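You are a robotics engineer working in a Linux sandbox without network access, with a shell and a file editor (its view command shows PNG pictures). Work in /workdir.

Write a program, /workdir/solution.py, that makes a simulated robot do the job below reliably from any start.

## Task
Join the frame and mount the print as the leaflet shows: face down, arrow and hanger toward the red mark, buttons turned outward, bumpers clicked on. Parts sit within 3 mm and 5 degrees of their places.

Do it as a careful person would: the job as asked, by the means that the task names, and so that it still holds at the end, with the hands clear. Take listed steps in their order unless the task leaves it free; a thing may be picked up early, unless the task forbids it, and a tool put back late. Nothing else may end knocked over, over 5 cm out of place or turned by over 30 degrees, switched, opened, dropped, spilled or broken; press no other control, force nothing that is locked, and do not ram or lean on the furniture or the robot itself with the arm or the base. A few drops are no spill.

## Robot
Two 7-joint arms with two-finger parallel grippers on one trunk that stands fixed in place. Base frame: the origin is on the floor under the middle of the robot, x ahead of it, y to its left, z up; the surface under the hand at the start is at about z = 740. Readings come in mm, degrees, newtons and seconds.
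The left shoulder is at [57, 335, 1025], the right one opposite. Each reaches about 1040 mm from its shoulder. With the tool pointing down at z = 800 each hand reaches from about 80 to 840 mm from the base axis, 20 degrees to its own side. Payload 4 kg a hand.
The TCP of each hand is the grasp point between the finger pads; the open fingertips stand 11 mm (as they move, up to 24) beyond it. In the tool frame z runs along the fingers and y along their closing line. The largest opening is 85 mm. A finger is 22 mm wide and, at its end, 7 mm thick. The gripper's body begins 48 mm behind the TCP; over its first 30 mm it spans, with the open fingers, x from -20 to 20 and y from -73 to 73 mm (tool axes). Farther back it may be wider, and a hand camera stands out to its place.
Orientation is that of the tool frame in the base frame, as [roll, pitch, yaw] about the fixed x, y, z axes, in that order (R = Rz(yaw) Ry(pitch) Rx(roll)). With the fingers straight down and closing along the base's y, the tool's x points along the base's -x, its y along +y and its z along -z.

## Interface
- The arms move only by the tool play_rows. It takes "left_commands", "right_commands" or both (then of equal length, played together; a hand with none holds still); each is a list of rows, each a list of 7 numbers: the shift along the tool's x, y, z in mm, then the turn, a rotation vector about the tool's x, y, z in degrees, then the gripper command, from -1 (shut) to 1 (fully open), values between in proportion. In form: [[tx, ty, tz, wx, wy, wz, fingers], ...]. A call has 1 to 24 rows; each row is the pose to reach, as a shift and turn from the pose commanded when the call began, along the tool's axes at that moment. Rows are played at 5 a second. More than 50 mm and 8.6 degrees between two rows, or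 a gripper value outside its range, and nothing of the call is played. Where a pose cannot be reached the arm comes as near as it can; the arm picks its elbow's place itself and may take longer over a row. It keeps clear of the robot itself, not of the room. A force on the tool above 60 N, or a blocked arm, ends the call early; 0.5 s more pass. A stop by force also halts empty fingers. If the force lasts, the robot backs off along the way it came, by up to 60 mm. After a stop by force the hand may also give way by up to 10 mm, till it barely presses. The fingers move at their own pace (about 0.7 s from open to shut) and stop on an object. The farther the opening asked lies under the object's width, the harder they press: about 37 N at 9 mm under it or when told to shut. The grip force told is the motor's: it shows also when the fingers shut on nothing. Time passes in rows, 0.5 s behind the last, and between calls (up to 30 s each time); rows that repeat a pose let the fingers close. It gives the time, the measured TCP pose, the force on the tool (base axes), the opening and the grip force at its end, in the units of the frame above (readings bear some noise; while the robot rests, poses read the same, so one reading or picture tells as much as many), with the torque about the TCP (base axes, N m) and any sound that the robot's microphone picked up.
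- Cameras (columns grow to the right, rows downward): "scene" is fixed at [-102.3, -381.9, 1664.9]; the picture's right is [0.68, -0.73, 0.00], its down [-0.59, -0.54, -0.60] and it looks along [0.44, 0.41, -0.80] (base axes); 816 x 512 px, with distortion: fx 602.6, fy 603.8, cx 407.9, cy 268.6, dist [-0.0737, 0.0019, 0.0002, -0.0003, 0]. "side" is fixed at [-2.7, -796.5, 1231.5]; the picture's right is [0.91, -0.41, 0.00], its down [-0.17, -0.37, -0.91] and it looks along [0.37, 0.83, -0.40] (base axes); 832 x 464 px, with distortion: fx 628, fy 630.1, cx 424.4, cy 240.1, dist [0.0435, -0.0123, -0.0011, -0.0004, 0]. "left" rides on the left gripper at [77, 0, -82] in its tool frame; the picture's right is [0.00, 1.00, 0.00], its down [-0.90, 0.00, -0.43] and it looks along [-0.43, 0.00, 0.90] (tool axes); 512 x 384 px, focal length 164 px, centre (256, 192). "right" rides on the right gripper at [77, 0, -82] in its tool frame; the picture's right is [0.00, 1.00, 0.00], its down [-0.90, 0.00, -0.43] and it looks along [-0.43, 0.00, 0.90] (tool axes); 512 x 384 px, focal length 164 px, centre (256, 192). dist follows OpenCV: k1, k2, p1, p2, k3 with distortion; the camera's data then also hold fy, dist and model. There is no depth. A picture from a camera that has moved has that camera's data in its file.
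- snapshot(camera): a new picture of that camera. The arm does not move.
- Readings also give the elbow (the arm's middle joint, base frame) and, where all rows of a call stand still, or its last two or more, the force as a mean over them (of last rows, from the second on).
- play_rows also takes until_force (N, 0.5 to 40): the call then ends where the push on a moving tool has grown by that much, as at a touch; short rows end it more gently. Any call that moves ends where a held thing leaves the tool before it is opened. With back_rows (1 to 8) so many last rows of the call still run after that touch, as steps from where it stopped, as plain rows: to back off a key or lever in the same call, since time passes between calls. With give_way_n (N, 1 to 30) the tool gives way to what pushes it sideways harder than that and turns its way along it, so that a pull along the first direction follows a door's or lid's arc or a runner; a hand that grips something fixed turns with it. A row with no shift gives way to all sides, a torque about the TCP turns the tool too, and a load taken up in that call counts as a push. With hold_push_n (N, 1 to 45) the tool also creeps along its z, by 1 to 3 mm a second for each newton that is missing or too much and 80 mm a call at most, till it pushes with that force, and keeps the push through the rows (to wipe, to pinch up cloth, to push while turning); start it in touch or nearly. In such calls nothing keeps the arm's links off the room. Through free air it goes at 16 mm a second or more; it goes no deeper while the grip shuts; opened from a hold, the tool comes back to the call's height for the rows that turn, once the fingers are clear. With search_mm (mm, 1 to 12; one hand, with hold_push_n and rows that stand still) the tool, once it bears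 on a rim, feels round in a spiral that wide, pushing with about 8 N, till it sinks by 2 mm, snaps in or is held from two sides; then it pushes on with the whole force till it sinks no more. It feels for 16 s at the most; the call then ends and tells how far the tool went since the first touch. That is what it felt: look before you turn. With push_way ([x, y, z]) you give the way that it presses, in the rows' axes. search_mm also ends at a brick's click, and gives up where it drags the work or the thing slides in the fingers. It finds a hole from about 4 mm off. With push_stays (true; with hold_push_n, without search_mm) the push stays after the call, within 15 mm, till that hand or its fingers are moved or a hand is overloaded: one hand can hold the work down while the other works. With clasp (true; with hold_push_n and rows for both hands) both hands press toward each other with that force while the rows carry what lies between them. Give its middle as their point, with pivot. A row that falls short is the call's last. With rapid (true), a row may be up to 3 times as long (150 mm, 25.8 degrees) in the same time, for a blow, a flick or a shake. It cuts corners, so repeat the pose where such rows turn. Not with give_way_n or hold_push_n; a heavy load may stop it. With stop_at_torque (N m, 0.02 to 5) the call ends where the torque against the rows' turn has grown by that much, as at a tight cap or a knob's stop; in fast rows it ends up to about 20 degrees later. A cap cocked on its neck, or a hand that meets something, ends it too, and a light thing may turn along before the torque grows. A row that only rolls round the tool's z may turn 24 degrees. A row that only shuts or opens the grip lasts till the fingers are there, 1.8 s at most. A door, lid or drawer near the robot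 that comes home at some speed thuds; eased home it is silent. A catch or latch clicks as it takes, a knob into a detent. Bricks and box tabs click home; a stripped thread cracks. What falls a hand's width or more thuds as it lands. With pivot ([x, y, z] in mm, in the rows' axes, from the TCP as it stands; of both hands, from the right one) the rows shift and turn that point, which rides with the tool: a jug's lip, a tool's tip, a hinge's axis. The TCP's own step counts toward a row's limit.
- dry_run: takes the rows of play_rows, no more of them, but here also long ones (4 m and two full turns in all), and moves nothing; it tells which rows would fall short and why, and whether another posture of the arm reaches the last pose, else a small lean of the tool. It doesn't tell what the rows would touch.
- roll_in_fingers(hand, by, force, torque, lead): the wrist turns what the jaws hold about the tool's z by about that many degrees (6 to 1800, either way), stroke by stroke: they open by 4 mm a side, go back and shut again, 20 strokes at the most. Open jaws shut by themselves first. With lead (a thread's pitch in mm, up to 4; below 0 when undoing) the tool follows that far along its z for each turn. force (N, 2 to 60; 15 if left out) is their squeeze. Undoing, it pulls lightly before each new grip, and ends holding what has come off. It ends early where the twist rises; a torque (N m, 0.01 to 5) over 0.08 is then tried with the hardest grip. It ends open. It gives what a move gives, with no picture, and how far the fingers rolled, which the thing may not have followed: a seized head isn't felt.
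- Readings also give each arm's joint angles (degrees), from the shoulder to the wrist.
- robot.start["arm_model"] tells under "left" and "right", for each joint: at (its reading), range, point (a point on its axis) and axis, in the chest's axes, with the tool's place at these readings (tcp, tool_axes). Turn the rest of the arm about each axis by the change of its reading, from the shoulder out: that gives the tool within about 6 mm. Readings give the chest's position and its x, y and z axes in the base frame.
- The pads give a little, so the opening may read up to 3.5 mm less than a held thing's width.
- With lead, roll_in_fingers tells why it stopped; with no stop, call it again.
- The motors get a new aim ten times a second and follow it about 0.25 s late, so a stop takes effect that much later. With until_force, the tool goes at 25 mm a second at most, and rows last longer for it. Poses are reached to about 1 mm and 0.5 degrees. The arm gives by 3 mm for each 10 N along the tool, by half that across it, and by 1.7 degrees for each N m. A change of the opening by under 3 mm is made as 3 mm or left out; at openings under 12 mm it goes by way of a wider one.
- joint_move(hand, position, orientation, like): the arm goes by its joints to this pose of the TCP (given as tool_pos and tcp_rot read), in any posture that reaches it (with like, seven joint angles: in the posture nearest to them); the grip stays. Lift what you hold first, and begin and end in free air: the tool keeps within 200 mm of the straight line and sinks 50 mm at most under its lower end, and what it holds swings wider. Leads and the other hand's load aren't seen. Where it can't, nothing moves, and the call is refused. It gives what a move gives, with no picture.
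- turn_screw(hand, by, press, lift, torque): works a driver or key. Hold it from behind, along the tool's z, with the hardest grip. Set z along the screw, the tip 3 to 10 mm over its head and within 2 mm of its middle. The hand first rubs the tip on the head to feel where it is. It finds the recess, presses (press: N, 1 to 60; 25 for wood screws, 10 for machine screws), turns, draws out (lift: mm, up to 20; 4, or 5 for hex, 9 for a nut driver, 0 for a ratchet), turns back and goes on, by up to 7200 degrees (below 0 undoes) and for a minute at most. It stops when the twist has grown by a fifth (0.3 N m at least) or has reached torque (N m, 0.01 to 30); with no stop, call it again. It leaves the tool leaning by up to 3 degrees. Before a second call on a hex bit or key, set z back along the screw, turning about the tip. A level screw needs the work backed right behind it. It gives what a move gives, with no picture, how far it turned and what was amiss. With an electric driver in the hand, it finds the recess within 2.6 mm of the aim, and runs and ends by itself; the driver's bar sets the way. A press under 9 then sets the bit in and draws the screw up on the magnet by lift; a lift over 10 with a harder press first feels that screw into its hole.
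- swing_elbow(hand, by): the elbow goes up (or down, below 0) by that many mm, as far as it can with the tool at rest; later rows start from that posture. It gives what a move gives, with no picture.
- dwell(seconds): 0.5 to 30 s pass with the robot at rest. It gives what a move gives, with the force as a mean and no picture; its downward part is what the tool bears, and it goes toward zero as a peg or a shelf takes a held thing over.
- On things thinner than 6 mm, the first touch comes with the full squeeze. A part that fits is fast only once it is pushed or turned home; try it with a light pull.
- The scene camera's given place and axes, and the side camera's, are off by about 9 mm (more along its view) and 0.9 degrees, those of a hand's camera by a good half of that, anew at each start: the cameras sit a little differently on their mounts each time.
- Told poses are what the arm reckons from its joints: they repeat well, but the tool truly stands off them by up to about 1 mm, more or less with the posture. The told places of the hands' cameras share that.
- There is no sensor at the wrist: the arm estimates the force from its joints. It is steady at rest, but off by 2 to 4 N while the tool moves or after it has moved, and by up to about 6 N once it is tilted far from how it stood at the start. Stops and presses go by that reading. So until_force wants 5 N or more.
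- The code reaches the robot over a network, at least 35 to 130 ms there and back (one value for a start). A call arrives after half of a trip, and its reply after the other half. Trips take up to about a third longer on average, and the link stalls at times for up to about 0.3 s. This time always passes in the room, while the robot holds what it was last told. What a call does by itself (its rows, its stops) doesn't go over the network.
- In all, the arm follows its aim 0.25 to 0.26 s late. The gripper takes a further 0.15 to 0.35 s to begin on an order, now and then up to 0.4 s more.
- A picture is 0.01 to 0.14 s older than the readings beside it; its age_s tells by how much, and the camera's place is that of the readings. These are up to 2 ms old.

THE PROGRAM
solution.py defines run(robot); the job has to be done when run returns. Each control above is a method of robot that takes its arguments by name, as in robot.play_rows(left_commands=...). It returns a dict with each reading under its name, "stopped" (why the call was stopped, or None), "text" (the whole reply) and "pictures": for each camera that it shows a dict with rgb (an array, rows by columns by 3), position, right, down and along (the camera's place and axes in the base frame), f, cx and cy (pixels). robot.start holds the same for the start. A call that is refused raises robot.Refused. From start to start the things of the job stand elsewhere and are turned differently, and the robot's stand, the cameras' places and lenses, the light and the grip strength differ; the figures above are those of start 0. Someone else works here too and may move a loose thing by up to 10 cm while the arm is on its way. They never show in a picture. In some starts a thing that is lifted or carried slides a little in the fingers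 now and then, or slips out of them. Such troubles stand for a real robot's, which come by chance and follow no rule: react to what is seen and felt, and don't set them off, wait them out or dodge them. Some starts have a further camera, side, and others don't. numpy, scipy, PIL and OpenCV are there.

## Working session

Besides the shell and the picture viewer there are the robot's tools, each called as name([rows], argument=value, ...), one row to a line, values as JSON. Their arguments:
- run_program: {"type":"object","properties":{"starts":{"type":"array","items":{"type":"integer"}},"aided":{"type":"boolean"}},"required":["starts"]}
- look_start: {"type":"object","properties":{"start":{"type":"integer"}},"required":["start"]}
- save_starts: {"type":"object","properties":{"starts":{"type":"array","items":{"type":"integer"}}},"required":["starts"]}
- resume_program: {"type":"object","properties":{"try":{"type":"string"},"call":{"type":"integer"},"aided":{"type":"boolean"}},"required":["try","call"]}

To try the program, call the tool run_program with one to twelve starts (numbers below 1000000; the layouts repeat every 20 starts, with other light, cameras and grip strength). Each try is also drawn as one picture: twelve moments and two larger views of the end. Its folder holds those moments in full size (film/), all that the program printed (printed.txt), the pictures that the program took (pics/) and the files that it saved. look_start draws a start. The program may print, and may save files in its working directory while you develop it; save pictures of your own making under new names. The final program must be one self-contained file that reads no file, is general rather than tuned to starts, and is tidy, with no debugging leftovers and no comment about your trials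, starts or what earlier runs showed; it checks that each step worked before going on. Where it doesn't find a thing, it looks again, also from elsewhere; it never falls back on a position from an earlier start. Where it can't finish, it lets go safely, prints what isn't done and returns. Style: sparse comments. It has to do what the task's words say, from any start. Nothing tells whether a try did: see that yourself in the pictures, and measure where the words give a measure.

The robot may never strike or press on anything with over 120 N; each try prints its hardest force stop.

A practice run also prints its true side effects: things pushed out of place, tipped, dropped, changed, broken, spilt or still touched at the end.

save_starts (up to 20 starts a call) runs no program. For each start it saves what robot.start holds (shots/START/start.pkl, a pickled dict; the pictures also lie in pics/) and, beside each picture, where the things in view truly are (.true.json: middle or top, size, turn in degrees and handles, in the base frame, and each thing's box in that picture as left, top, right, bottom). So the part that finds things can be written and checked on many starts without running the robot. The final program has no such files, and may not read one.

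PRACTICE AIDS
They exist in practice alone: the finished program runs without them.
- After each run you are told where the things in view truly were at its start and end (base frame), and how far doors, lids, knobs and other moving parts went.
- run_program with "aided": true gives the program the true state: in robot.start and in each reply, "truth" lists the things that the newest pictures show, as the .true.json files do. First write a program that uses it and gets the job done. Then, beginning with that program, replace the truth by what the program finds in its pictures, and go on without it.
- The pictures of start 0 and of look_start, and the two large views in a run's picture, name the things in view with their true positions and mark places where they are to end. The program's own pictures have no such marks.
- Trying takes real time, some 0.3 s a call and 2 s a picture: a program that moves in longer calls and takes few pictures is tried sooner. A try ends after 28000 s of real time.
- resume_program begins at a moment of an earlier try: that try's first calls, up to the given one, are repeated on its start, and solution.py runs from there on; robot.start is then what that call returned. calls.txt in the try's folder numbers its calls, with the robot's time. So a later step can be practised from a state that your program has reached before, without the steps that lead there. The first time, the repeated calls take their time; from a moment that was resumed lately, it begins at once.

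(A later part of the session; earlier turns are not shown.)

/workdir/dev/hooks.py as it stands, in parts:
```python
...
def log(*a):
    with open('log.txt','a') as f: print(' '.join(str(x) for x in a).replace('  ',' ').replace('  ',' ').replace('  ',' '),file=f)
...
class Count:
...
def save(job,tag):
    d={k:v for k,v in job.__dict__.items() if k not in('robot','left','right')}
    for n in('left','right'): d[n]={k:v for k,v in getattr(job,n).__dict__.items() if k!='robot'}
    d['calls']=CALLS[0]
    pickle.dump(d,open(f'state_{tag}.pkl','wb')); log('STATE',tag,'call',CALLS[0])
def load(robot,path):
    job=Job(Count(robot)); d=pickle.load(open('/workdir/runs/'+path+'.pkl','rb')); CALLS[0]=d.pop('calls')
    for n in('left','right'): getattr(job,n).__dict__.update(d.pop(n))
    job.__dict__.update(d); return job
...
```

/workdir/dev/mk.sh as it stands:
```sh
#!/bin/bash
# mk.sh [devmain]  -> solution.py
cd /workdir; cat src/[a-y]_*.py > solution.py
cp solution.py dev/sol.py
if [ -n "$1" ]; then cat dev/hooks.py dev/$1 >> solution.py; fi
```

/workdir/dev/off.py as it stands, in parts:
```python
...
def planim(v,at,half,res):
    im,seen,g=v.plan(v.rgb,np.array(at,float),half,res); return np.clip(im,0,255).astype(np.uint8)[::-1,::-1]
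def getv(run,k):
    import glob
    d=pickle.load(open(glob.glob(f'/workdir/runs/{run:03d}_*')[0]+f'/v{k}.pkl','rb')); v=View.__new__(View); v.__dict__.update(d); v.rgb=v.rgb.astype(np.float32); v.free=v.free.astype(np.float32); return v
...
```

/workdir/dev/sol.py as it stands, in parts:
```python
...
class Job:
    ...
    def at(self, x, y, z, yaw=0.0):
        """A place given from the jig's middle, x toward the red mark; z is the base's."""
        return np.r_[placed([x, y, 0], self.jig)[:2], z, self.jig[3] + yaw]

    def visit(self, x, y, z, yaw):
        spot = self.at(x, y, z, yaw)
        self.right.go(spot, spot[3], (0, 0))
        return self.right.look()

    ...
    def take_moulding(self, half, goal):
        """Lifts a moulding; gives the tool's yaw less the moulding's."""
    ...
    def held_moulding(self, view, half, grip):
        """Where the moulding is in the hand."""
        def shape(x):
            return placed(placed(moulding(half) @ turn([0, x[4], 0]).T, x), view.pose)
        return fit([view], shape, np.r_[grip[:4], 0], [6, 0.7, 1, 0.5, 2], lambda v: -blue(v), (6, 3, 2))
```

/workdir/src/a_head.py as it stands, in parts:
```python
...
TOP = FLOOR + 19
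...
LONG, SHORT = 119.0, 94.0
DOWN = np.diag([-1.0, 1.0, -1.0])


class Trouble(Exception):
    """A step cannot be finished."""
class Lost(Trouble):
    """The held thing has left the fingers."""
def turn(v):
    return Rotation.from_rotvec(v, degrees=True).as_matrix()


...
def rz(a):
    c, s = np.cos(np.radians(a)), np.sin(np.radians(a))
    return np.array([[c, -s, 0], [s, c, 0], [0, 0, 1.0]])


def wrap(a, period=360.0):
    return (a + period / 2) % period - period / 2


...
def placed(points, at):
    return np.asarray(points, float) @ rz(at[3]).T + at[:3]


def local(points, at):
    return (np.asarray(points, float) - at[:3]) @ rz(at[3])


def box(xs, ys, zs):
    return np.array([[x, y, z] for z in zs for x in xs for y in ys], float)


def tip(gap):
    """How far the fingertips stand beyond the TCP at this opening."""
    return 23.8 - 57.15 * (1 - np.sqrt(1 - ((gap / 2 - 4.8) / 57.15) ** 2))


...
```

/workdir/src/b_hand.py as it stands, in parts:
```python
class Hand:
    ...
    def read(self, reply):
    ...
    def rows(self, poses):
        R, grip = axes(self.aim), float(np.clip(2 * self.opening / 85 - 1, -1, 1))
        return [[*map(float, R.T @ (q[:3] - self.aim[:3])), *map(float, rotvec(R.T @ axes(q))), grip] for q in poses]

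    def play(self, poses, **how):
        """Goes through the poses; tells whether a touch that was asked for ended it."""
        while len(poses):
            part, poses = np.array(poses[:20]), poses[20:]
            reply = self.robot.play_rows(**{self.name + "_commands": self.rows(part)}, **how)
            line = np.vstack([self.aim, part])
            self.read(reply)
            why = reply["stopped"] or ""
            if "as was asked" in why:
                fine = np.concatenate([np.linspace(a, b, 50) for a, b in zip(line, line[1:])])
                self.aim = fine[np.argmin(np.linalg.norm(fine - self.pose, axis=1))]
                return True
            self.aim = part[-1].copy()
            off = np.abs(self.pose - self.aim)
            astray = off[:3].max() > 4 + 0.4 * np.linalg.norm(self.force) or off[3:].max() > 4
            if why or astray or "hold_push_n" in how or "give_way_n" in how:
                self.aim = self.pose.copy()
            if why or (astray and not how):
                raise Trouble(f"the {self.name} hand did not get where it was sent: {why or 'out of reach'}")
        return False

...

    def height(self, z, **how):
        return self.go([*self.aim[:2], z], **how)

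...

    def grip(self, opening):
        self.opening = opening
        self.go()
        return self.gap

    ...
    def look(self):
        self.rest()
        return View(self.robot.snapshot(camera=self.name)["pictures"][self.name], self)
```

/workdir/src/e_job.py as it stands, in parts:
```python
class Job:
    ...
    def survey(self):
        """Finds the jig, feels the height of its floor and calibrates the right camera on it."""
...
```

```bash
cd /workdir && grep -v '^#' runs/011_start0/log.txt | grep -v VIEW | cut -c1-200;  cd dev; python3 -c "
from off import *
v=getv(11,13); vw.save('a',vw.up(planim(v,[417,50,781,0],(120,145),0.4),1.3))"
```

```text
grip [ 0.03 -0.24 -11.4 -179.74] -89.68802985542362
held [ 1.23 0.4 -13.15 -179.56 -0.47] 0.941747572815534
over False [-2.31 3.72 23.76 -0.31] [ 0.6 -1.4 -0.9]
down False [-2.53 3.52 7.37 -0.31] [1.7 0.2 1.2]
slide False [ 1.07 2.89 7.67 -0.31] [-0.1 -3.4 0.4]
level False [ 0.14 2.72 2.6 -0.21] [ 1.5 -3.1 1.3]
floor False [ 0.16 2.7 2.5 -0.31] [-1.6 -5.8 10.3]
out False [-0.09 -1.17 2.5 0.09] [-3.5 -1.7 4.9]
grip [ -0.78 0.35 -12.1 0.14] -89.4318892924585
held [ 0.59 0.27 -12.01 0.09 0.64] 0.9285714285714286
over False [-2.39 2.61 23.39 -0.17] [ 1.3 -0.6 -0.4]
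down False [-2.86 3.63 7.28 -0.16] [ 2. 1.5 -0.4]
slide False [ 0.4 3.63 7.88 -0.06] [2.5 4.2 0.2]
level False [ 0.57 3.93 2.7 -0.26] [ 1.3 5. -0.4]
floor False [ 0.47 3.73 -0. -0.26] [1.8 2.8 7.4]
out False [ 0.44 0.5 -0.1 0.04] [ 7.5 -0.6 2.8]
grip [ -0.37 0.01 -11.5 179.99] 0.34665562598523536
held [ 0.48 0.44 -10.97 180.21 -0.44] 0.7019867549668874
over False [-0.31 -2.87 25.2 -0.24] [ 1.7 1.5 -0.8]
down False [-0.31 -2.49 11.7 -0.24] [ 1.5 -0.1 1.5]
wedge False [-0.81 0.28 11.81 -0.74] [ 3.5 11. -1.7]
floor True [-1.43 0.12 7.11 -0.34] [0.8 3.9 1. ]
ease False [-2.5 -1.41 3.31 -0.24] [-0.8 -7.2 11. ]
!! r [ 389.48 -251.13 960. -89.55 0. 0. ] pose [ 388.9 -250.4 952. -90.1 1.3 0.1] Trouble('the right hand did not get where it was sent: out of reach')Traceback (most recent call last):
  File "<string>", line 3, in <module>
    v=getv(11,13); vw.save('a',vw.up(planim(v,[417,50,781,0],(120,145),0.4),1.3))
  File "/workdir/dev/off.py", line 19, in getv
    d=pickle.load(open(glob.glob(f'/workdir/runs/{run:03d}_*')[0]+f'/v{k}.pkl','rb')); v=View.__new__(View); v.__dict__.update(d); v.rgb=v.rgb.astype(np.float32); v.free=v.free.astype(np.float32); return v
                  ~~~~^^^^^^^^^^^^^^^^^^^^^^^^^^^^^^^^^^^^^^^^^^^^^^^^^^^^^^^^^^^^^^
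FileNotFoundError: [Errno 2] No such file or directory: '/workdir/runs/011_start0/v13.pkl'
```

View /workdir/view/a.png

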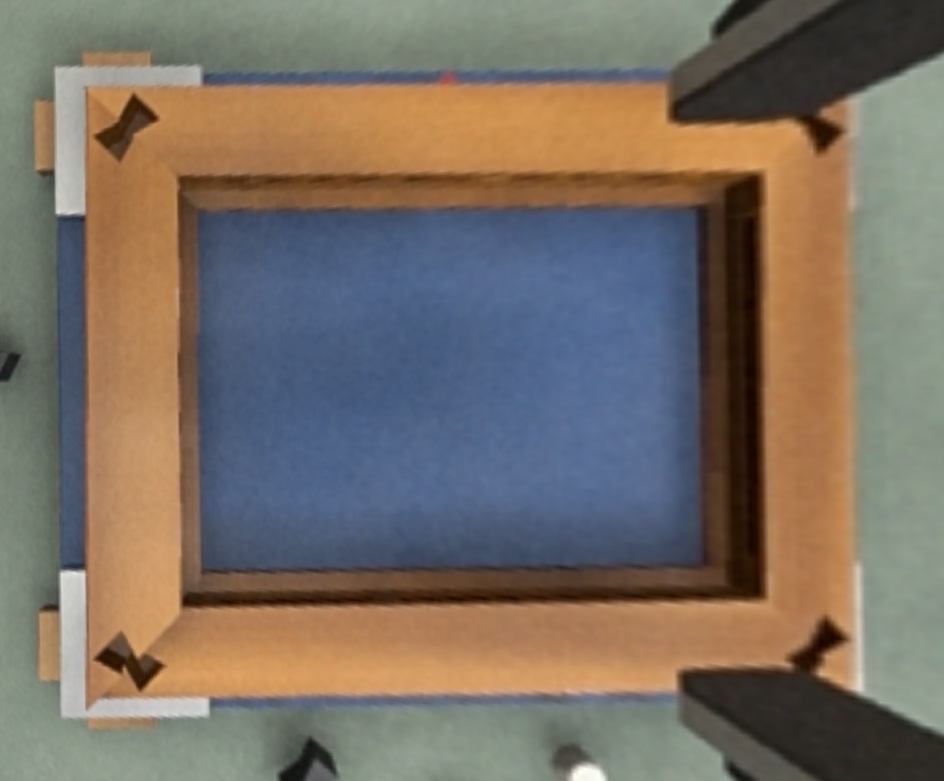

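```bash
cd /workdir && tail -22 runs/011_start0/log.txt | cut -c1-260; sed -n 1,18p runs/011_start0/log.txt | cut -c1-200; tail -8 runs/011_start0/calls.txt
```

```text
#71 r [ 288.57 -215.53 798.46 -83.71 0. 0. ] err [ 0.03 0.83 -0.56 0.01 -0.21 0.08] gap 42.0 F [ 0.4 -1.5 0.4] T [0.3 0.04 0.04] 
#72 r [ 288.55 -216.11 798.46 -83.71 0. 0. ] err [-0.25 0.11 -0.56 0.01 -0.21 0.08] gap 42.0 F [ 0.7 -1.4 0.4] T [0.28 0.13 0.04] 
#73 r [ 288.55 -216.11 782.55 -83.71 0. 0. ] err [-0.65 0.41 -0.26 0.01 -0.21 0.08] gap 42.0 F [ 1.9 -0.3 -0.6] T [0.1 0.31 0.07] {'until_force': 8} 
#74 r [ 288.55 -216.11 782.55 -83.71 0. 0. ] err [ 0.05 0.21 -0.06 0.01 -0.21 0.08] gap 28.1 F [ 2.4 -0.9 -0.4] T [ 0.17 0.28 -0.08] 
#75 r [ 288.55 -216.11 835. -83.71 0. 0. ] err [-0.25 -0.29 0.4 0.01 -0.2 -0.02] gap 28.1 F [2.5 1.1 0.3] T [-0.13 0.45 -0.13] 
grip [ -0.37 0.01 -11.5 179.99] 0.34665562598523536
#76 r [417.12 49.1 835. 0.35 0. 0. ] err [-0.02 0.3 -0.8 -0.35 0.1 -0. ] gap 28.1 F [ 2.1 0.6 -0.6] T [-0.14 0.32 0.05] 
VIEW 9 right [417.1 48.94 833.5 -0. 0.1 -0. ]
held [ 0.48 0.44 -10.97 180.21 -0.44] 0.7019867549668874
#79 r [415.79 156.65 818.5 0.24 0. 0. ] err [ 0.31 -0.15 -0.8 -0.24 0.1 -0. ] gap 28.1 F [ 1.7 1.5 -0.8] T [-0.08 0.33 0.07] 
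over False [-0.31 -2.87 25.2 -0.24] [ 1.7 1.5 -0.8]
#80 r [415.79 156.65 803.5 0.24 0. 0. ] err [ 0.31 -0.55 0.7 -0.24 0.2 -0. ] gap 28.1 F [ 1.5 -0.1 1.5] T [-0.02 0.28 0.1 ] {'until_force': 8} 
down False [-0.31 -2.49 11.7 -0.24] [ 1.5 -0.1 1.5]
#81 r [415.85 149.15 803.5 0.24 0. 0. ] err [ 0.75 4.05 0.8 -0.74 0.9 -0.11] gap 28.1 F [ 3.5 11. -1.7] T [-0.1 0.29 -0.31] 
wedge False [-0.81 0.28 11.81 -0.74] [ 3.5 11. -1.7]
#82 r [415.85 149.15 789.5 0.24 0. 0. ] err [ 1.45 4.15 10.1 -0.34 1.2 0.3 ] gap 28.1 F [0.8 3.9 1. ] T [-0.35 0.26 0.28] {'until_force': 14} TOUCH 
floor True [-1.43 0.12 7.11 -0.34] [0.8 3.9 1. ]
#83 r [415.81 153.65 791. 0.24 0. 0. ] err [ 2.49 1.25 4.8 -0.24 0.9 -0. ] gap 28.1 F [-0.8 -7.2 11. ] T [-0.09 0.02 0.37] 
ease False [-2.5 -1.41 3.31 -0.24] [-0.8 -7.2 11. ]
#84 r [415.81 153.65 791. 0.24 0. 0. ] err [ 2.39 0.95 4.7 -0.24 0.9 -0. ] gap 42.0 F [0.9 0.5 1.7] T [-0.08 0.08 0.09] 
#85 r [415.81 153.65 835. 0.24 0. 0. ] err [ 2.49 3.45 -0.1 -0.24 1.3 0.3 ] gap 42.0 F [-0.5 0.3 -1.1] T [ 0.1 -0.13 -0.1 ] 
!! r [ 389.48 -251.13 960. -89.55 0. 0. ] pose [ 388.9 -250.4 952. -90.1 1.3 0.1] Trouble('the right hand did not get where it was sent: out of reach')
#17 r [ 389.48 -251.13 960. -89.55 0. 0. ] err [-0.58 -0.07 -0. -0.05 0.1 -0.1 ] gap 85.2 F [ 0.5 -0.2 0.5] T [ 0.01 0.06 -0.09] 
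VIEW 1 right [ 388.66 -251.24 958.63 -89.7 -0.1 0.1 ]
#21 r [ 352.23 -250.18 835. -269.5 0. 0. ] err [-0.63 0.18 -0.8 0.1 0.2 -0.1 ] gap 85.2 F [0.6 2. 1. ] T [-0.13 0.15 0.01] 
VIEW 2 right [ 351.67 -250.42 833.57 -269.5 0.2 -0.1 ]
#24 r [ 351.54 -250.67 798.46 -269.64 0. 0. ] err [-0.64 -0.03 -0.36 -0.26 0.2 0. ] gap 42.0 F [ 1.5 0.3 -0.1] T [-0.03 0.21 -0.05] 
#25 r [ 351.99 -250.64 798.46 -269.64 0. 0. ] err [-0.99 -0.06 -0.26 -0.26 0.2 0. ] gap 42.0 F [1.5 0.3 0. ] T [-0.03 0.21 -0.04] 
#26 r [ 351.99 -250.64 782.55 -269.64 0. 0. ] err [-0.49 -0.06 -0.16 -0.26 0.2 0. ] gap 42.0 F [1.3 0.7 2.4] T [0.01 0.07 0.01] {'until_force': 8} 
#27 r [ 351.99 -250.64 782.55 -269.64 0. 0. ] err [-0.69 -0.06 -0.16 -0.26 0.2 0. ] gap 28.1 F [0.4 0.9 4. ] T [-0.21 -0.05 -0.02] 
#28 r [ 351.99 -250.64 835. -269.64 0. 0. ] err [-0.69 -0.26 0.3 -0.26 0.2 0. ] gap 28.1 F [ 1.4 0.9 -0.4] T [-0.06 0.21 -0.08] 
grip [ 0.03 -0.24 -11.4 -179.74] -89.68802985542362
#30 r [417.12 49.1 835. -89.69 0. 0. ] err [ 0.28 0.7 -1. -0.01 -0.1 0.2 ] gap 28.1 F [ 1.5 1. -0.1] T [-0.17 0.13 0.02] 
VIEW 3 right [417.08 48.86 833.63 -89.8 -0.1 0.2 ]
held [ 1.23 0.4 -13.15 -179.56 -0.47] 0.941747572815534
#33 r [493.73 48.93 816.33 -89.99 -2.5 -0.02] err [-0.73 0.17 -0.24 -0.31 0.1 -0.07] gap 28.1 F [ 0.6 -1.4 -0.9] T [ 0.27 0.14 -0.07] 
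over False [-2.31 3.72 23.76 -0.31] [ 0.6 -1.4 -0.9]
#34 r [493.73 48.93 800.03 -89.99 -2.5 -0.02] err [-0.53 -0.03 -0.34 -0.31 -0. -0.07] gap 28.1 F [1.7 0.2 1.2] T [0.04 0.35 0.05] {'until_force': 8} 
down False [-2.53 3.52 7.37 -0.31] [1.7 0.2 1.2]
#35 r [493.69 54.43 800.03 -89.99 -2.5 -0.02] err [ 0.11 -1.93 -0.04 -0.31 -0. -0.07] gap 28.1 F [-0.1 -3.4 0.4] T [0.03 0.08 0.02] 
79 108.2 s play_rows
80 109.7 s play_rows
81 111.0 s play_rows
82 113.2 s play_rows
83 114.0 s play_rows
84 115.5 s play_rows
85 116.5 s play_rows
86 119.8 s play_rows
```

View /workdir/runs/011_start0/film.png

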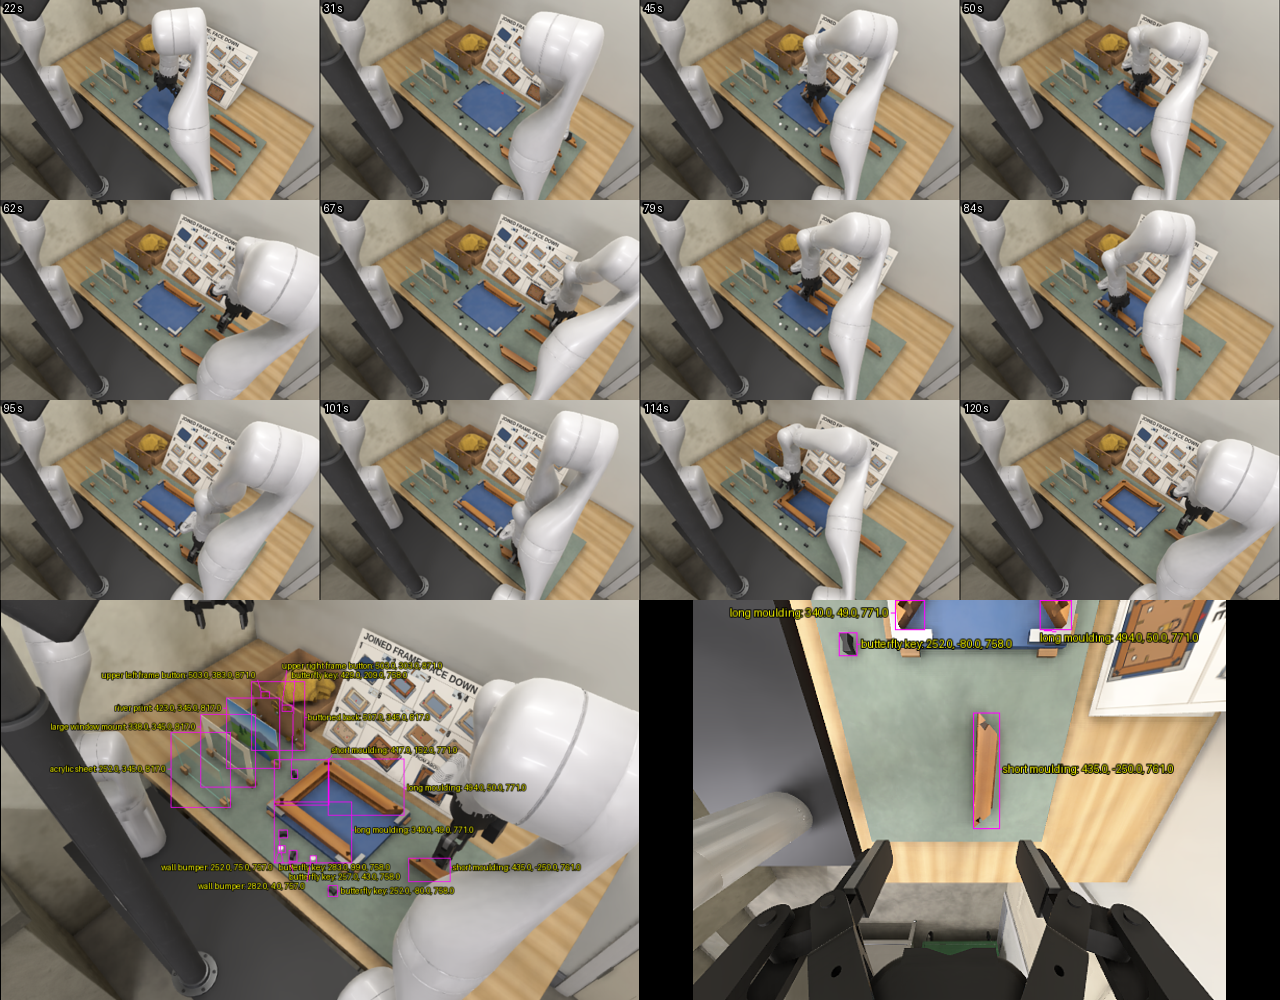

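```bash
cd /workdir && python3 - <<'EOF'
s=open('src/b_hand.py').read()
a=s.index("    def play(self"); b=s.index("    def height(")
s=s[:a]+'''    def play(self, poses, bears=False, **how):
        """Goes through the poses; tells whether a touch that was asked for ended it.

        Rows count from the commanded pose, which is never told: aim follows it by the readings,
        except while the tool bears on something."""
        while len(poses):
            part, poses = np.array(poses[:20]), poses[20:]
            reply = self.robot.play_rows(**{self.name + "_commands": self.rows(part)}, **how)
            self.aim = part[-1].copy()
            self.read(reply)
            why, off = reply["stopped"] or "", self.pose - self.aim
            if why or "hold_push_n" in how:
                self.aim = self.pose.copy()
            elif not bears and not how:
                self.aim += off - 0.7 * np.clip(off, -SLACK, SLACK)
                if np.abs(off).max() > 10:
                    why = "out of reach"
            if "as was asked" in why:
                return True
            if why:
                raise Trouble(f"the {self.name} hand did not get where it was sent: {why}")
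        return False

    def go(self, to=None, yaw=None, lean=None, step=40, rate=8, hold=0, **how):
        goal = self.aim.copy()
        if to is not None:
            goal[:3] = to[:3]
        if yaw is not None:
            goal[3] = yaw
        if lean is not None:
            goal[4:] = lean
        way = goal - self.aim
        n = max(1, int(np.ceil(max(np.linalg.norm(way[:3]) / step, (abs(way[3]) + np.linalg.norm(way[4:])) / rate))))
        return self.play([self.aim + way * min(k / n, 1) for k in range(1, n + hold + 1)], **how)

'''+s[b:]
s=s.replace("        self.go()\n","        self.go(bears=True)\n")
open('src/b_hand.py','w').write(s)
s=open('src/a_head.py').read()
s=s.replace("DOWN = np.diag([-1.0, 1.0, -1.0])\n","DOWN = np.diag([-1.0, 1.0, -1.0])\nSLACK = np.array([1.2, 1.2, 1.2, 0.4, 0.4, 0.4])\n")
open('src/a_head.py','w').write(s)
EOF
cat > dev/m2.py <<'EOF'
def carry(h,grip,place,pitch=0.0,**how):
    yaw=h.aim[3]+wrap(place[3]-grip[3]-h.aim[3])
    lean=pitch*rz(place[3])[:,1]
    return h.go(place[:3]-turn(lean)@rz(yaw)@grip[:3],yaw,lean[:2],**how)
def off(goal,x,y,z): return np.r_[placed([x,y,z],goal),goal[3]]
def where(h,g,goal):
    R=turn([*h.pose[4:],0])@rz(h.pose[3])
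    return np.r_[local(h.pose[:3]+R@g[:3],goal),wrap(h.pose[3]+g[3]-goal[3])]
def run(robot):
    job=load(robot,'009_start0/state_survey'); h=job.right
    for half,spot in ((LONG,(80,0,TOP,90)),(LONG,(-80,0,TOP,-90)),(SHORT,(0,105,TOP,180)),(SHORT,(0,-105,TOP,0))):
        goal=job.at(*spot); ex,ey=rz(goal[3]).T[:2]
        grip,yaw=job.take_moulding(half,goal); log('grip',grip,yaw)
        h.go(job.at(0,0,835),yaw,(0,0))
        g,sh=job.held_moulding(h.look(),half,grip); log('held',g,sh)
        g[2]=grip[2]
        def step(tag,*a,pitch=0,**k): log(tag,carry(h,g,off(goal,*a),pitch,**k),where(h,g,goal),h.force)
        if half==LONG:
            step('over',-2.5,3,24,pitch=2.5)
            step('down',-2.5,3,7.7,pitch=2.5,step=4,until_force=8)
            step('slide',3,3,7.7,pitch=2.5,step=2,bears=True)
            step('level',2.5,3,2.5,step=2,rate=1,bears=True)
            step('floor',2,3,-3,step=2,bears=True)
            step('out',0,-3,-1,step=2,bears=True)
            step('ease',0,0,0,bears=True)
            h.grip(42)
        else:
            step('over',0,-2,26)
            step('down',0,-2,7,step=3,until_force=8)
            h.grip(42)
            for z in (5,1):
                step('low',0,0,z,step=3,bears=True)
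                step('push',0,11.5,z,step=3,bears=True)
            step('back',0,0,1)
        h.height(TOP+tip(0)+16); h.grip(0)
        h.height(TOP+tip(0)-4,step=3,until_force=9); log('probe',h.pose[2]-TOP-tip(0))
        h.height(835)
        h.opening=85
    job.visit(0,0,880,-90 if yaw>-200 else -180)
    save(job,'mould')
EOF
bash dev/mk.sh m2.py
```

```text
(no output)
```

resume_program(try="009_start0", call=16)

```text
start 0: the program crashed; ended at 111 s after 67 calls; force stops 0; side effects: none; picture: runs/012_start0/film.png
truly, at the start (base frame, mm): long moulding middle [515.0, -250.0, 761.0], turned -90.0 degrees; long moulding middle [355.0, -250.0, 761.0], turned -90.0 degrees; short moulding middle [435.0, -250.0, 761.0], turned -90.0 degrees; short moulding middle [285.0, -215.0, 761.0], turned 96.0 degrees; butterfly key middle [283.0, 99.0, 758.0], turned -40.0 degrees; butterfly key middle [429.0, 209.0, 758.0], turned -117.0 degrees; butterfly key middle [257.0, 43.0, 758.0], turned 26.0 degrees; butterfly key middle [252.0, -80.0, 758.0], turned -90.0 degrees; acrylic sheet middle [252.0, 345.0, 817.0], turned -90.0 degrees; large window mount middle [338.0, 345.0, 817.0], turned -90.0 degrees; river print middle [423.0, 345.0, 817.0], turned 90.0 degrees; buttoned back middle [507.0, 345.0, 817.0], turned -90.0 degrees; wall bumper middle [252.0, 75.0, 757.0], turned -90.0 degrees; wall bumper middle [282.0, 4.0, 757.0], turned -77.0 degrees; upper right frame button middle [504.0, 303.0, 871.0], turned to -0.0 degrees (shut 90.0, open 0.0); upper left frame button middle [504.0, 383.0, 871.0], turned to -0.0 degrees (shut 90.0, open 0.0)
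truly, at the end (base frame, mm): long moulding middle [340.0, 49.0, 771.0], turned -90.0 degrees; long moulding middle [492.0, 50.0, 771.0], turned 90.0 degrees; short moulding middle [435.0, -250.0, 761.0], turned -90.0 degrees; short moulding middle [284.0, -216.0, 761.0], turned 96.0 degrees; butterfly key middle [283.0, 99.0, 758.0], turned -40.0 degrees; butterfly key middle [429.0, 209.0, 758.0], turned -117.0 degrees; butterfly key middle [257.0, 43.0, 758.0], turned 26.0 degrees; butterfly key middle [252.0, -80.0, 758.0], turned -90.0 degrees; acrylic sheet middle [252.0, 345.0, 817.0], turned -90.0 degrees; large window mount middle [338.0, 345.0, 817.0], turned -90.0 degrees; river print middle [423.0, 345.0, 817.0], turned 90.0 degrees; buttoned back middle [507.0, 345.0, 817.0], turned -90.0 degrees; wall bumper middle [252.0, 75.0, 757.0], turned -90.0 degrees; wall bumper middle [282.0, 4.0, 757.0], turned -77.0 degrees; upper left frame button middle [503.0, 383.0, 871.0], turned to -0.0 degrees (shut 90.0, open 0.0); upper right frame button middle [503.0, 303.0, 871.0], turned to -0.0 degrees (shut 90.0, open 0.0)
truly, parts that move: upper right frame button turns from 90 (shut) to 0 (open) degrees: -0 at the start, -0 to -0 on the way, -0 at the end; upper left frame button turns from 90 (shut) to 0 (open) degrees: -0 at the start, -0 to -0 on the way, -0 at the end
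Traceback (most recent call last):
  File "solution.py", line 548, in run
    h.go(job.at(0,0,835),yaw,(0,0))
    ~~~~^^^^^^^^^^^^^^^^^^^^^^^^^^^
  File "solution.py", line 129, in go
    return self.play([self.aim + way * min(k / n, 1) for k in range(1, n + hold + 1)], **how)
           ~~~~~~~~~^^^^^^^^^^^^^^^^^^^^^^^^^^^^^^^^^^^^^^^^^^^^^^^^^^^^^^^^^^^^^^^^^^^^^^^^^
  File "solution.py", line 504, in play
    try: r=_play(s,poses,**how)
           ~~~~~^^^^^^^^^^^^^^^
  File "solution.py", line 116, in play
    raise Trouble(f"the {self.name} hand did not get where it was sent: {why}")
<run_path>.Trouble: the right hand did not get where it was sent: stopped in row 1 (right hand): the held thing left the tool; the commanded pose is now the measured one
```

```bash
cd /workdir && grep -v '^#' runs/012_start0/log.txt | grep -v VIEW | cut -c1-200;  cd dev; python3 -c "
from off import *
v=getv(12,13); vw.save('a',vw.up(planim(v,[417,50,781,0],(120,145),0.4),1.3))"
```

```text
grip [ -0.25 0.48 -11.9 179.93] -89.70717210001419
held [ 0.9 0.57 -11.36 180.33 -0.36] 0.9371980676328503
over False [-2.15 3.59 24.44 -0.12] [ 0.8 -1.1 -1.6]
down False [-2.57 3.99 7.34 -0.12] [ 2.7 -0.2 -0.3]
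slide False [ 0.42 3.17 7.94 -0.22] [-0.3 -3.4 1.2]
level False [ 0.36 3.12 2.5 -0.02] [ 1.8 -4.3 1.1]
floor False [ 0.34 3.05 -0.2 -0.02] [ 1.3 -4.3 6.9]
out False [ 0.21 -1.46 -0.3 0.08] [-2.1 -0.8 1.9]
ease False [-0.35 0.73 -0.2 0.28] [ 1.8 -0.1 -0.5]
probe -0.10000000000002274
grip [ -0.4 -0.14 -11. -0.13] -89.34993831901414
held [ 0.2 0.3 -10.91 0.15 0.72] 0.933649289099526
over False [-2.15 3.55 23.7 0.19] [ 0.6 -0.2 -1. ]
down False [-2.85 2.61 7.3 0.29] [ 0.8 2.2 -0.1]
slide False [ 0.96 3.47 8.6 -0.1 ] [ 3.9 4.9 -2.4]
level False [0.35 3.09 3.1 0.1 ] [ 2.8 3.5 -1.5]
floor False [0.34 3.27 2.7 0.1 ] [ 0.6 -0.2 8.8]
out False [ 0.15 0.53 2.8 -0.1 ] [ 7.2 -0.3 7.3]
ease False [ 0.15 0.49 2.7 -0.1 ] [ 2.8 -0.9 6.9]
probe 0.10000000000002274
grip [ 0.41 -0.41 -11.6 179.86] 0.3501802870504207
!! r [417.12 49.1 835. 0.35 0. 0. ] pose [ 291.2 -210.1 835.2 -82.1 -0.21 0.07] Trouble('the right hand did not get where it was sent: stopped in row 1 (right hand): the held thing left the tool; the Traceback (most recent call last):
  File "<string>", line 3, in <module>
    v=getv(12,13); vw.save('a',vw.up(planim(v,[417,50,781,0],(120,145),0.4),1.3))
  File "/workdir/dev/off.py", line 19, in getv
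    d=pickle.load(open(glob.glob(f'/workdir/runs/{run:03d}_*')[0]+f'/v{k}.pkl','rb')); v=View.__new__(View); v.__dict__.update(d); v.rgb=v.rgb.astype(np.float32); v.free=v.free.astype(np.float32); return v
                  ~~~~^^^^^^^^^^^^^^^^^^^^^^^^^^^^^^^^^^^^^^^^^^^^^^^^^^^^^^^^^^^^^^
FileNotFoundError: [Errno 2] No such file or directory: '/workdir/runs/012_start0/v13.pkl'
```

View /workdir/view/a.png

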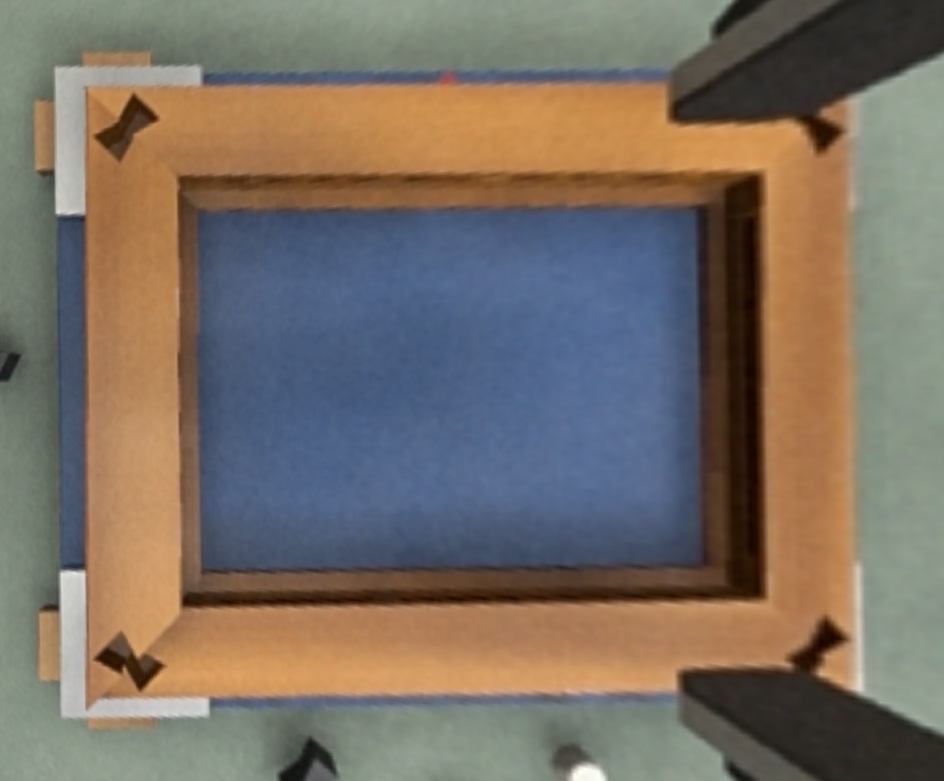

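```bash
cd /workdir && python3 - <<'EOF'
s=open('src/b_hand.py').read()
s=s.replace('''            if why:
                raise Trouble(''','''            if "left the tool" in why:
                raise Lost(f"a part slipped out of the {self.name} hand")
            if why:
                raise Trouble(''')
s=s.replace('''    def grip(self''','''    def carry(self, grip, place, pitch=0.0, **how):
        """Brings the held thing, which lies at grip from the upright tool, to a place."""
        yaw = self.aim[3] + wrap(place[3] - grip[3] - self.aim[3])
        lean = pitch * rz(place[3])[:, 1]
        return self.go(place[:3] - turn(lean) @ rz(yaw) @ grip[:3], yaw, lean[:2], **how)

    def grip(self''')
open('src/b_hand.py','w').write(s)
s=open('src/a_head.py').read()
s=s.replace('''def box(''','''def beside(at, x, y, z, yaw=0.0):
    return np.r_[placed([x, y, z], at), at[3] + yaw]


def box(''')
open('src/a_head.py','w').write(s)
s=open('src/e_job.py').read()
s=s.rstrip()+'''

    def feel(self, spot, level, force=9):
        """Sets the shut fingertips down at a spot; gives the height of the touch over the level."""
        hand = self.right
        hand.go([*spot[:2], level + tip(0) + 18], lean=(0, 0))
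        hand.grip(0)
        hand.height(level + tip(0) - 7, step=3, until_force=force)
        return hand.pose[2] - level - tip(0)

    def seat_long(self, grip, goal):
        """One tip goes in first and finds its bracket, so that the other clears its own."""
        hand = self.right
        hand.carry(grip, beside(goal, -2.5, 3, 24), 2.5)
        hand.carry(grip, beside(goal, -2.5, 3, 7.7), 2.5, step=4, until_force=8)
        for x, y, z, pitch in (3, 3, 7.7, 2.5), (2.5, 3, 2.5, 0), (2, 3, -3, 0), (0, -4, -1, 0):
            hand.carry(grip, beside(goal, x, y, z), pitch, step=2, rate=1, bears=True)
        hand.grip(42)

    def seat_short(self, grip, goal):
        """Lays it on the brackets; pushed into the mitres, it lines up and sinks."""
        hand = self.right
        hand.carry(grip, beside(goal, 0, -2, 26))
        hand.carry(grip, beside(goal, 0, -2, 7), step=3, until_force=8)
        hand.grip(42)
        for y, z in (0, 5), (11.5, 5), (0, 1), (11.5, 1), (0, 1):
            hand.carry(grip, beside(goal, 0, y, z), step=3, bears=True)

    def lay_moulding(self, half, goal):
        hand = self.right
        for _ in range(5):
            try:
                grip, yaw = self.take_moulding(half, goal)
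                hand.go(self.at(0, 0, 835), yaw, (0, 0))
                seen, share = self.held_moulding(hand.look(), half, grip)
                log('held', grip, seen, share)
                grip[[0, 1, 3]] = seen[[0, 1, 3]]
                (self.seat_long if half == LONG else self.seat_short)(grip, goal)
            except Lost:
                hand.grip(42)
                hand.height(860)
                continue
            hand.height(TOP + tip(0) + 18)
            rise = self.feel(goal, TOP)
            log('probe', rise)
            hand.height(835)
            return

    def lay_frame(self):
        for half, spot in (LONG, (80, 0, TOP, 90)), (LONG, (-80, 0, TOP, -90)), (SHORT, (0, 105, TOP, 180)), (SHORT, (0, -105, TOP, 0)):
            self.lay_moulding(half, self.at(*spot))
'''
open('src/e_job.py','w').write(s)
EOF
cat > dev/m2.py <<'EOF'
def run(robot):
    job=Job(Count(robot)); job.survey(); h=job.right; log(job.jig,h.mount,h.datum,job.table); save(job,'survey')
    job.lay_frame(); h.opening=85
    job.visit(0,0,880,-90)
    save(job,'mould')
EOF
bash dev/mk.sh m2.py
```

```text
(no output)
```

run_program(starts=[0,1,2])

```text
start 0: the program ran to its end; ended at 175 s after 132 calls; force stops 0; side effects: none; picture: runs/013_start0/film.png
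truly, at the start (base frame, mm): long moulding middle [515.0, -250.0, 761.0], turned -90.0 degrees; long moulding middle [355.0, -250.0, 761.0], turned -90.0 degrees; short moulding middle [435.0, -250.0, 761.0], turned -90.0 degrees; short moulding middle [285.0, -215.0, 761.0], turned 96.0 degrees; butterfly key middle [283.0, 99.0, 758.0], turned -40.0 degrees; butterfly key middle [429.0, 209.0, 758.0], turned -117.0 degrees; butterfly key middle [257.0, 43.0, 758.0], turned 26.0 degrees; butterfly key middle [252.0, -80.0, 758.0], turned -90.0 degrees; acrylic sheet middle [252.0, 345.0, 817.0], turned -90.0 degrees; large window mount middle [338.0, 345.0, 817.0], turned -90.0 degrees; river print middle [423.0, 345.0, 817.0], turned 90.0 degrees; buttoned back middle [507.0, 345.0, 817.0], turned -90.0 degrees; wall bumper middle [252.0, 75.0, 757.0], turned -90.0 degrees; wall bumper middle [282.0, 4.0, 757.0], turned -77.0 degrees; upper right frame button middle [504.0, 303.0, 871.0], turned to -0.0 degrees (shut 90.0, open 0.0); upper left frame button middle [504.0, 383.0, 871.0], turned to -0.0 degrees (shut 90.0, open 0.0)
truly, at the end (base frame, mm): long moulding middle [340.0, 51.0, 771.0], turned -90.0 degrees; long moulding middle [494.0, 51.0, 771.0], turned 90.0 degrees; short moulding middle [417.0, -50.0, 771.0], turned 0.0 degrees; short moulding middle [417.0, 153.0, 771.0], turned -180.0 degrees; butterfly key middle [283.0, 99.0, 758.0], turned -40.0 degrees; butterfly key middle [429.0, 209.0, 758.0], turned -117.0 degrees; butterfly key middle [257.0, 43.0, 758.0], turned 26.0 degrees; butterfly key middle [252.0, -80.0, 758.0], turned -90.0 degrees; acrylic sheet middle [252.0, 345.0, 817.0], turned -90.0 degrees; large window mount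 middle [338.0, 345.0, 817.0], turned -90.0 degrees; river print middle [423.0, 345.0, 817.0], turned 90.0 degrees; buttoned back middle [507.0, 345.0, 817.0], turned -90.0 degrees; wall bumper middle [252.0, 75.0, 757.0], turned -90.0 degrees; wall bumper middle [282.0, 4.0, 757.0], turned -77.0 degrees; joining jig middle [417.0, 50.0, 761.0], turned -90.0 degrees; joining board middle [387.0, 50.0, 755.0], turned -90.0 degrees
truly, parts that move: upper right frame button turns from 90 (shut) to 0 (open) degrees: -0 at the start, -0 to -0 on the way, -0 at the end; upper left frame button turns from 90 (shut) to 0 (open) degrees: -0 at the start, -0 to -0 on the way, -0 at the end; right frame button turns from 90 (shut) to 0 (open) degrees: 0 at the start, 0 to 0 on the way, 0 at the end

start 1: the program ran to its end; ended at 180 s after 128 calls; force stops 0; side effects: none; picture: runs/013_start1/film.png
truly, at the start (base frame, mm): long moulding middle [597.0, -293.0, 761.0], turned -65.0 degrees; long moulding middle [394.0, -272.0, 761.0], turned 92.0 degrees; short moulding middle [485.0, -250.0, 761.0], turned -90.0 degrees; short moulding middle [314.0, -296.0, 761.0], turned -107.0 degrees; butterfly key middle [314.0, 74.0, 758.0], turned 99.0 degrees; butterfly key middle [337.0, 119.0, 758.0], turned 178.0 degrees; butterfly key middle [354.0, -105.0, 758.0], turned 15.0 degrees; butterfly key middle [302.0, -46.0, 758.0], turned 15.0 degrees; acrylic sheet middle [302.0, 345.0, 817.0], turned -90.0 degrees; large window mount middle [388.0, 345.0, 817.0], turned -90.0 degrees; river print middle [473.0, 345.0, 817.0], turned 90.0 degrees; buttoned back middle [557.0, 345.0, 817.0], turned -90.0 degrees; wall bumper middle [333.0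, 18.0, 757.0], turned 72.0 degrees; wall bumper middle [431.0, -107.0, 757.0], turned 49.0 degrees; upper right frame button middle [554.0, 303.0, 871.0], turned to -0.0 degrees (shut 90.0, open 0.0); right frame button middle [555.0, 266.0, 815.0], turned to 0.0 degrees (shut 90.0, open 0.0)
truly, at the end (base frame, mm): long moulding middle [389.0, 50.0, 771.0], turned -90.0 degrees; long moulding middle [544.0, 51.0, 771.0], turned 90.0 degrees; short moulding middle [468.0, 151.0, 783.0], turned 179.0 degrees; short moulding middle [467.0, -51.0, 771.0], turned 0.0 degrees; butterfly key middle [314.0, 74.0, 758.0], turned 99.0 degrees; butterfly key middle [337.0, 119.0, 758.0], turned 178.0 degrees; butterfly key middle [354.0, -105.0, 758.0], turned 15.0 degrees; butterfly key middle [302.0, -46.0, 758.0], turned 15.0 degrees; acrylic sheet middle [302.0, 345.0, 817.0], turned -90.0 degrees; large window mount middle [388.0, 345.0, 817.0], turned -90.0 degrees; river print middle [473.0, 345.0, 817.0], turned 90.0 degrees; buttoned back middle [557.0, 345.0, 817.0], turned -90.0 degrees; wall bumper middle [333.0, 18.0, 757.0], turned 72.0 degrees; wall bumper middle [431.0, -107.0, 757.0], turned 49.0 degrees; joining jig middle [467.0, 50.0, 761.0], turned -90.0 degrees; joining board middle [437.0, 50.0, 755.0], turned -90.0 degrees
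truly, parts that move: upper right frame button turns from 90 (shut) to 0 (open) degrees: -0 at the start, -0 to -0 on the way, -0 at the end; right frame button turns from 90 (shut) to 0 (open) degrees: 0 at the start, 0 to 0 on the way, 0 at the end; upper left frame button turns from 90 (shut) to 0 (open) degrees: -0 at the start, -0 to -0 on the way, -0 at the end

start 2: the program ran to its end; ended at 188 s after 134 calls; force stops 0; side effects: none; picture: runs/013_start2/film.png
truly, at the start (base frame, mm): long moulding middle [511.0, -306.0, 761.0], turned 105.0 degrees; long moulding middle [355.0, -250.0, 761.0], turned -90.0 degrees; short moulding middle [435.0, -250.0, 761.0], turned -90.0 degrees; short moulding middle [266.0, -183.0, 761.0], turned -92.0 degrees; butterfly key middle [252.0, 180.0, 758.0], turned -90.0 degrees; butterfly key middle [280.0, 16.0, 758.0], turned -66.0 degrees; butterfly key middle [284.0, 108.0, 758.0], turned 30.0 degrees; butterfly key middle [286.0, -33.0, 758.0], turned -19.0 degrees; acrylic sheet middle [252.0, 345.0, 817.0], turned -90.0 degrees; large window mount middle [338.0, 345.0, 817.0], turned -90.0 degrees; river print middle [423.0, 345.0, 817.0], turned 90.0 degrees; buttoned back middle [507.0, 345.0, 817.0], turned -90.0 degrees; wall bumper middle [252.0, 75.0, 757.0], turned -90.0 degrees; wall bumper middle [252.0, 25.0, 757.0], turned -90.0 degrees; upper right frame button middle [504.0, 303.0, 871.0], turned to -0.0 degrees (shut 90.0, open 0.0); upper left frame button middle [504.0, 383.0, 871.0], turned to -0.0 degrees (shut 90.0, open 0.0)
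truly, at the end (base frame, mm): long moulding middle [340.0, 50.0, 771.0], turned -90.0 degrees; long moulding middle [494.0, 85.0, 776.0], turned 90.0 degrees; short moulding middle [420.0, -48.0, 775.0], turned 3.0 degrees; short moulding middle [417.0, 152.0, 787.0], turned 180.0 degrees; butterfly key middle [252.0, 180.0, 758.0], turned -90.0 degrees; butterfly key middle [280.0, 16.0, 758.0], turned -66.0 degrees; butterfly key middle [284.0, 108.0, 758.0], turned 30.0 degrees; butterfly key middle [286.0, -33.0, 758.0], turned -19.0 degrees; acrylic sheet middle [252.0, 345.0, 817.0], turned -90.0 degrees; large window mount middle [338.0, 345.0, 817.0], turned -90.0 degrees; river print middle [423.0, 345.0, 817.0], turned 90.0 degrees; buttoned back middle [507.0, 345.0, 817.0], turned -90.0 degrees; wall bumper middle [252.0, 75.0, 757.0], turned -90.0 degrees; wall bumper middle [252.0, 25.0, 757.0], turned -90.0 degrees; joining jig middle [417.0, 50.0, 761.0], turned -90.0 degrees; joining board middle [387.0, 50.0, 755.0], turned -90.0 degrees
truly, parts that move: upper right frame button turns from 90 (shut) to 0 (open) degrees: -0 at the start, -0 to -0 on the way, -0 at the end; upper left frame button turns from 90 (shut) to 0 (open) degrees: -0 at the start, -0 to -0 on the way, -0 at the end; right frame button turns from 90 (shut) to 0 (open) degrees: -0 at the start, -0 to -0 on the way, -0 at the end
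```

```bash
cd /workdir && for r in runs/01[345]_*; do echo $r; grep -v '^#' $r/log.txt | grep -v VIEW | cut -c1-200; done
```

```text
runs/013_start0
[417.52 49.42 770. -0.09] [ 2.71 -3.15 0.04 0.42 0.24 0.01] [0. 0. 0.] 0.026798692
STATE survey call 22
held [ -0.29 0.01 -11.4 -0.1 ] [ -0.08 -0.5 -11.21 -0.15 0.57] 0.9333333333333333
probe 0.10000000000002274
held [ 0. 0.4 -11.6 0.2] [ 0.3 -0.25 -11.41 0.04 0.58] 0.9323671497584541
probe 0.0
held [ 0.03 0.08 -11.9 -179.78] [ 0.32 -0.07 -11.11 -179.83 -0.11] 0.6824324324324325
probe -0.10000000000002274
held [ 0.46 -0.54 -11.5 -0.21] [ 0.69 -0.37 -10.66 -0.07 -0.32] 0.8344827586206897
probe 0.0
STATE mould call 132
runs/013_start1
[467.08 49.57 770. 0.06] [ 3.62 5.64 -9.96 -0.29 0.07 0.35] [0. 0. 0.2] 0.036294453
STATE survey call 22
held [ -0.4 0.34 -11.9 -179.87] [ 0.3 0.05 -12.1 -179.95 -1.14] 0.9368421052631579
probe -0.2999999999999545
held [ 0.3 -0.17 -11.8 0.08] [ 0.07 -0.04 -12.31 0.04 1.18] 0.9375
probe 0.20000000000004547
held [ -0.48 0.92 -11.5 0.23] [ 0.65 -0.11 -10.83 -0.21 1.37] 0.7560975609756098
probe 12.400000000000091
held [ 0.21 -0.22 -11.7 0.27] [ 0.75 -0.09 -10.87 0.28 1.29] 0.6935483870967742
probe -0.09999999999990905
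STATE mould call 128
runs/013_start2
[416.33 50.4 770. -0.02] [ 3.34 -3.85 -11.5 -0.53 0.22 -0.51] [ 0. 0. -0.2] 0.05562225
STATE survey call 22
held [ -0.07 -0.24 -11.7 0.05] [ 0.09 0.41 -11.54 -0.11 0.73] 0.40555555555555556
probe 3.2000000000000455
held [ -0.22 -0.03 -11.9 -0.09] [ -1.4 -0.13 -12.02 -0.03 0.61] 0.9402173913043478
probe -0.10000000000002274
held [ 0.01 -0.13 -10.7 0.23] [ 0.52 -0.07 -9.89 -0.14 0.42] 0.8305084745762712
probe 16.899999999999977
held [ 0.18 -0.31 -10.9 0.12] [ 0.21 0.35 -10.22 0.22 0.76] 0.8305084745762712
probe 6.899999999999977
STATE mould call 134
```

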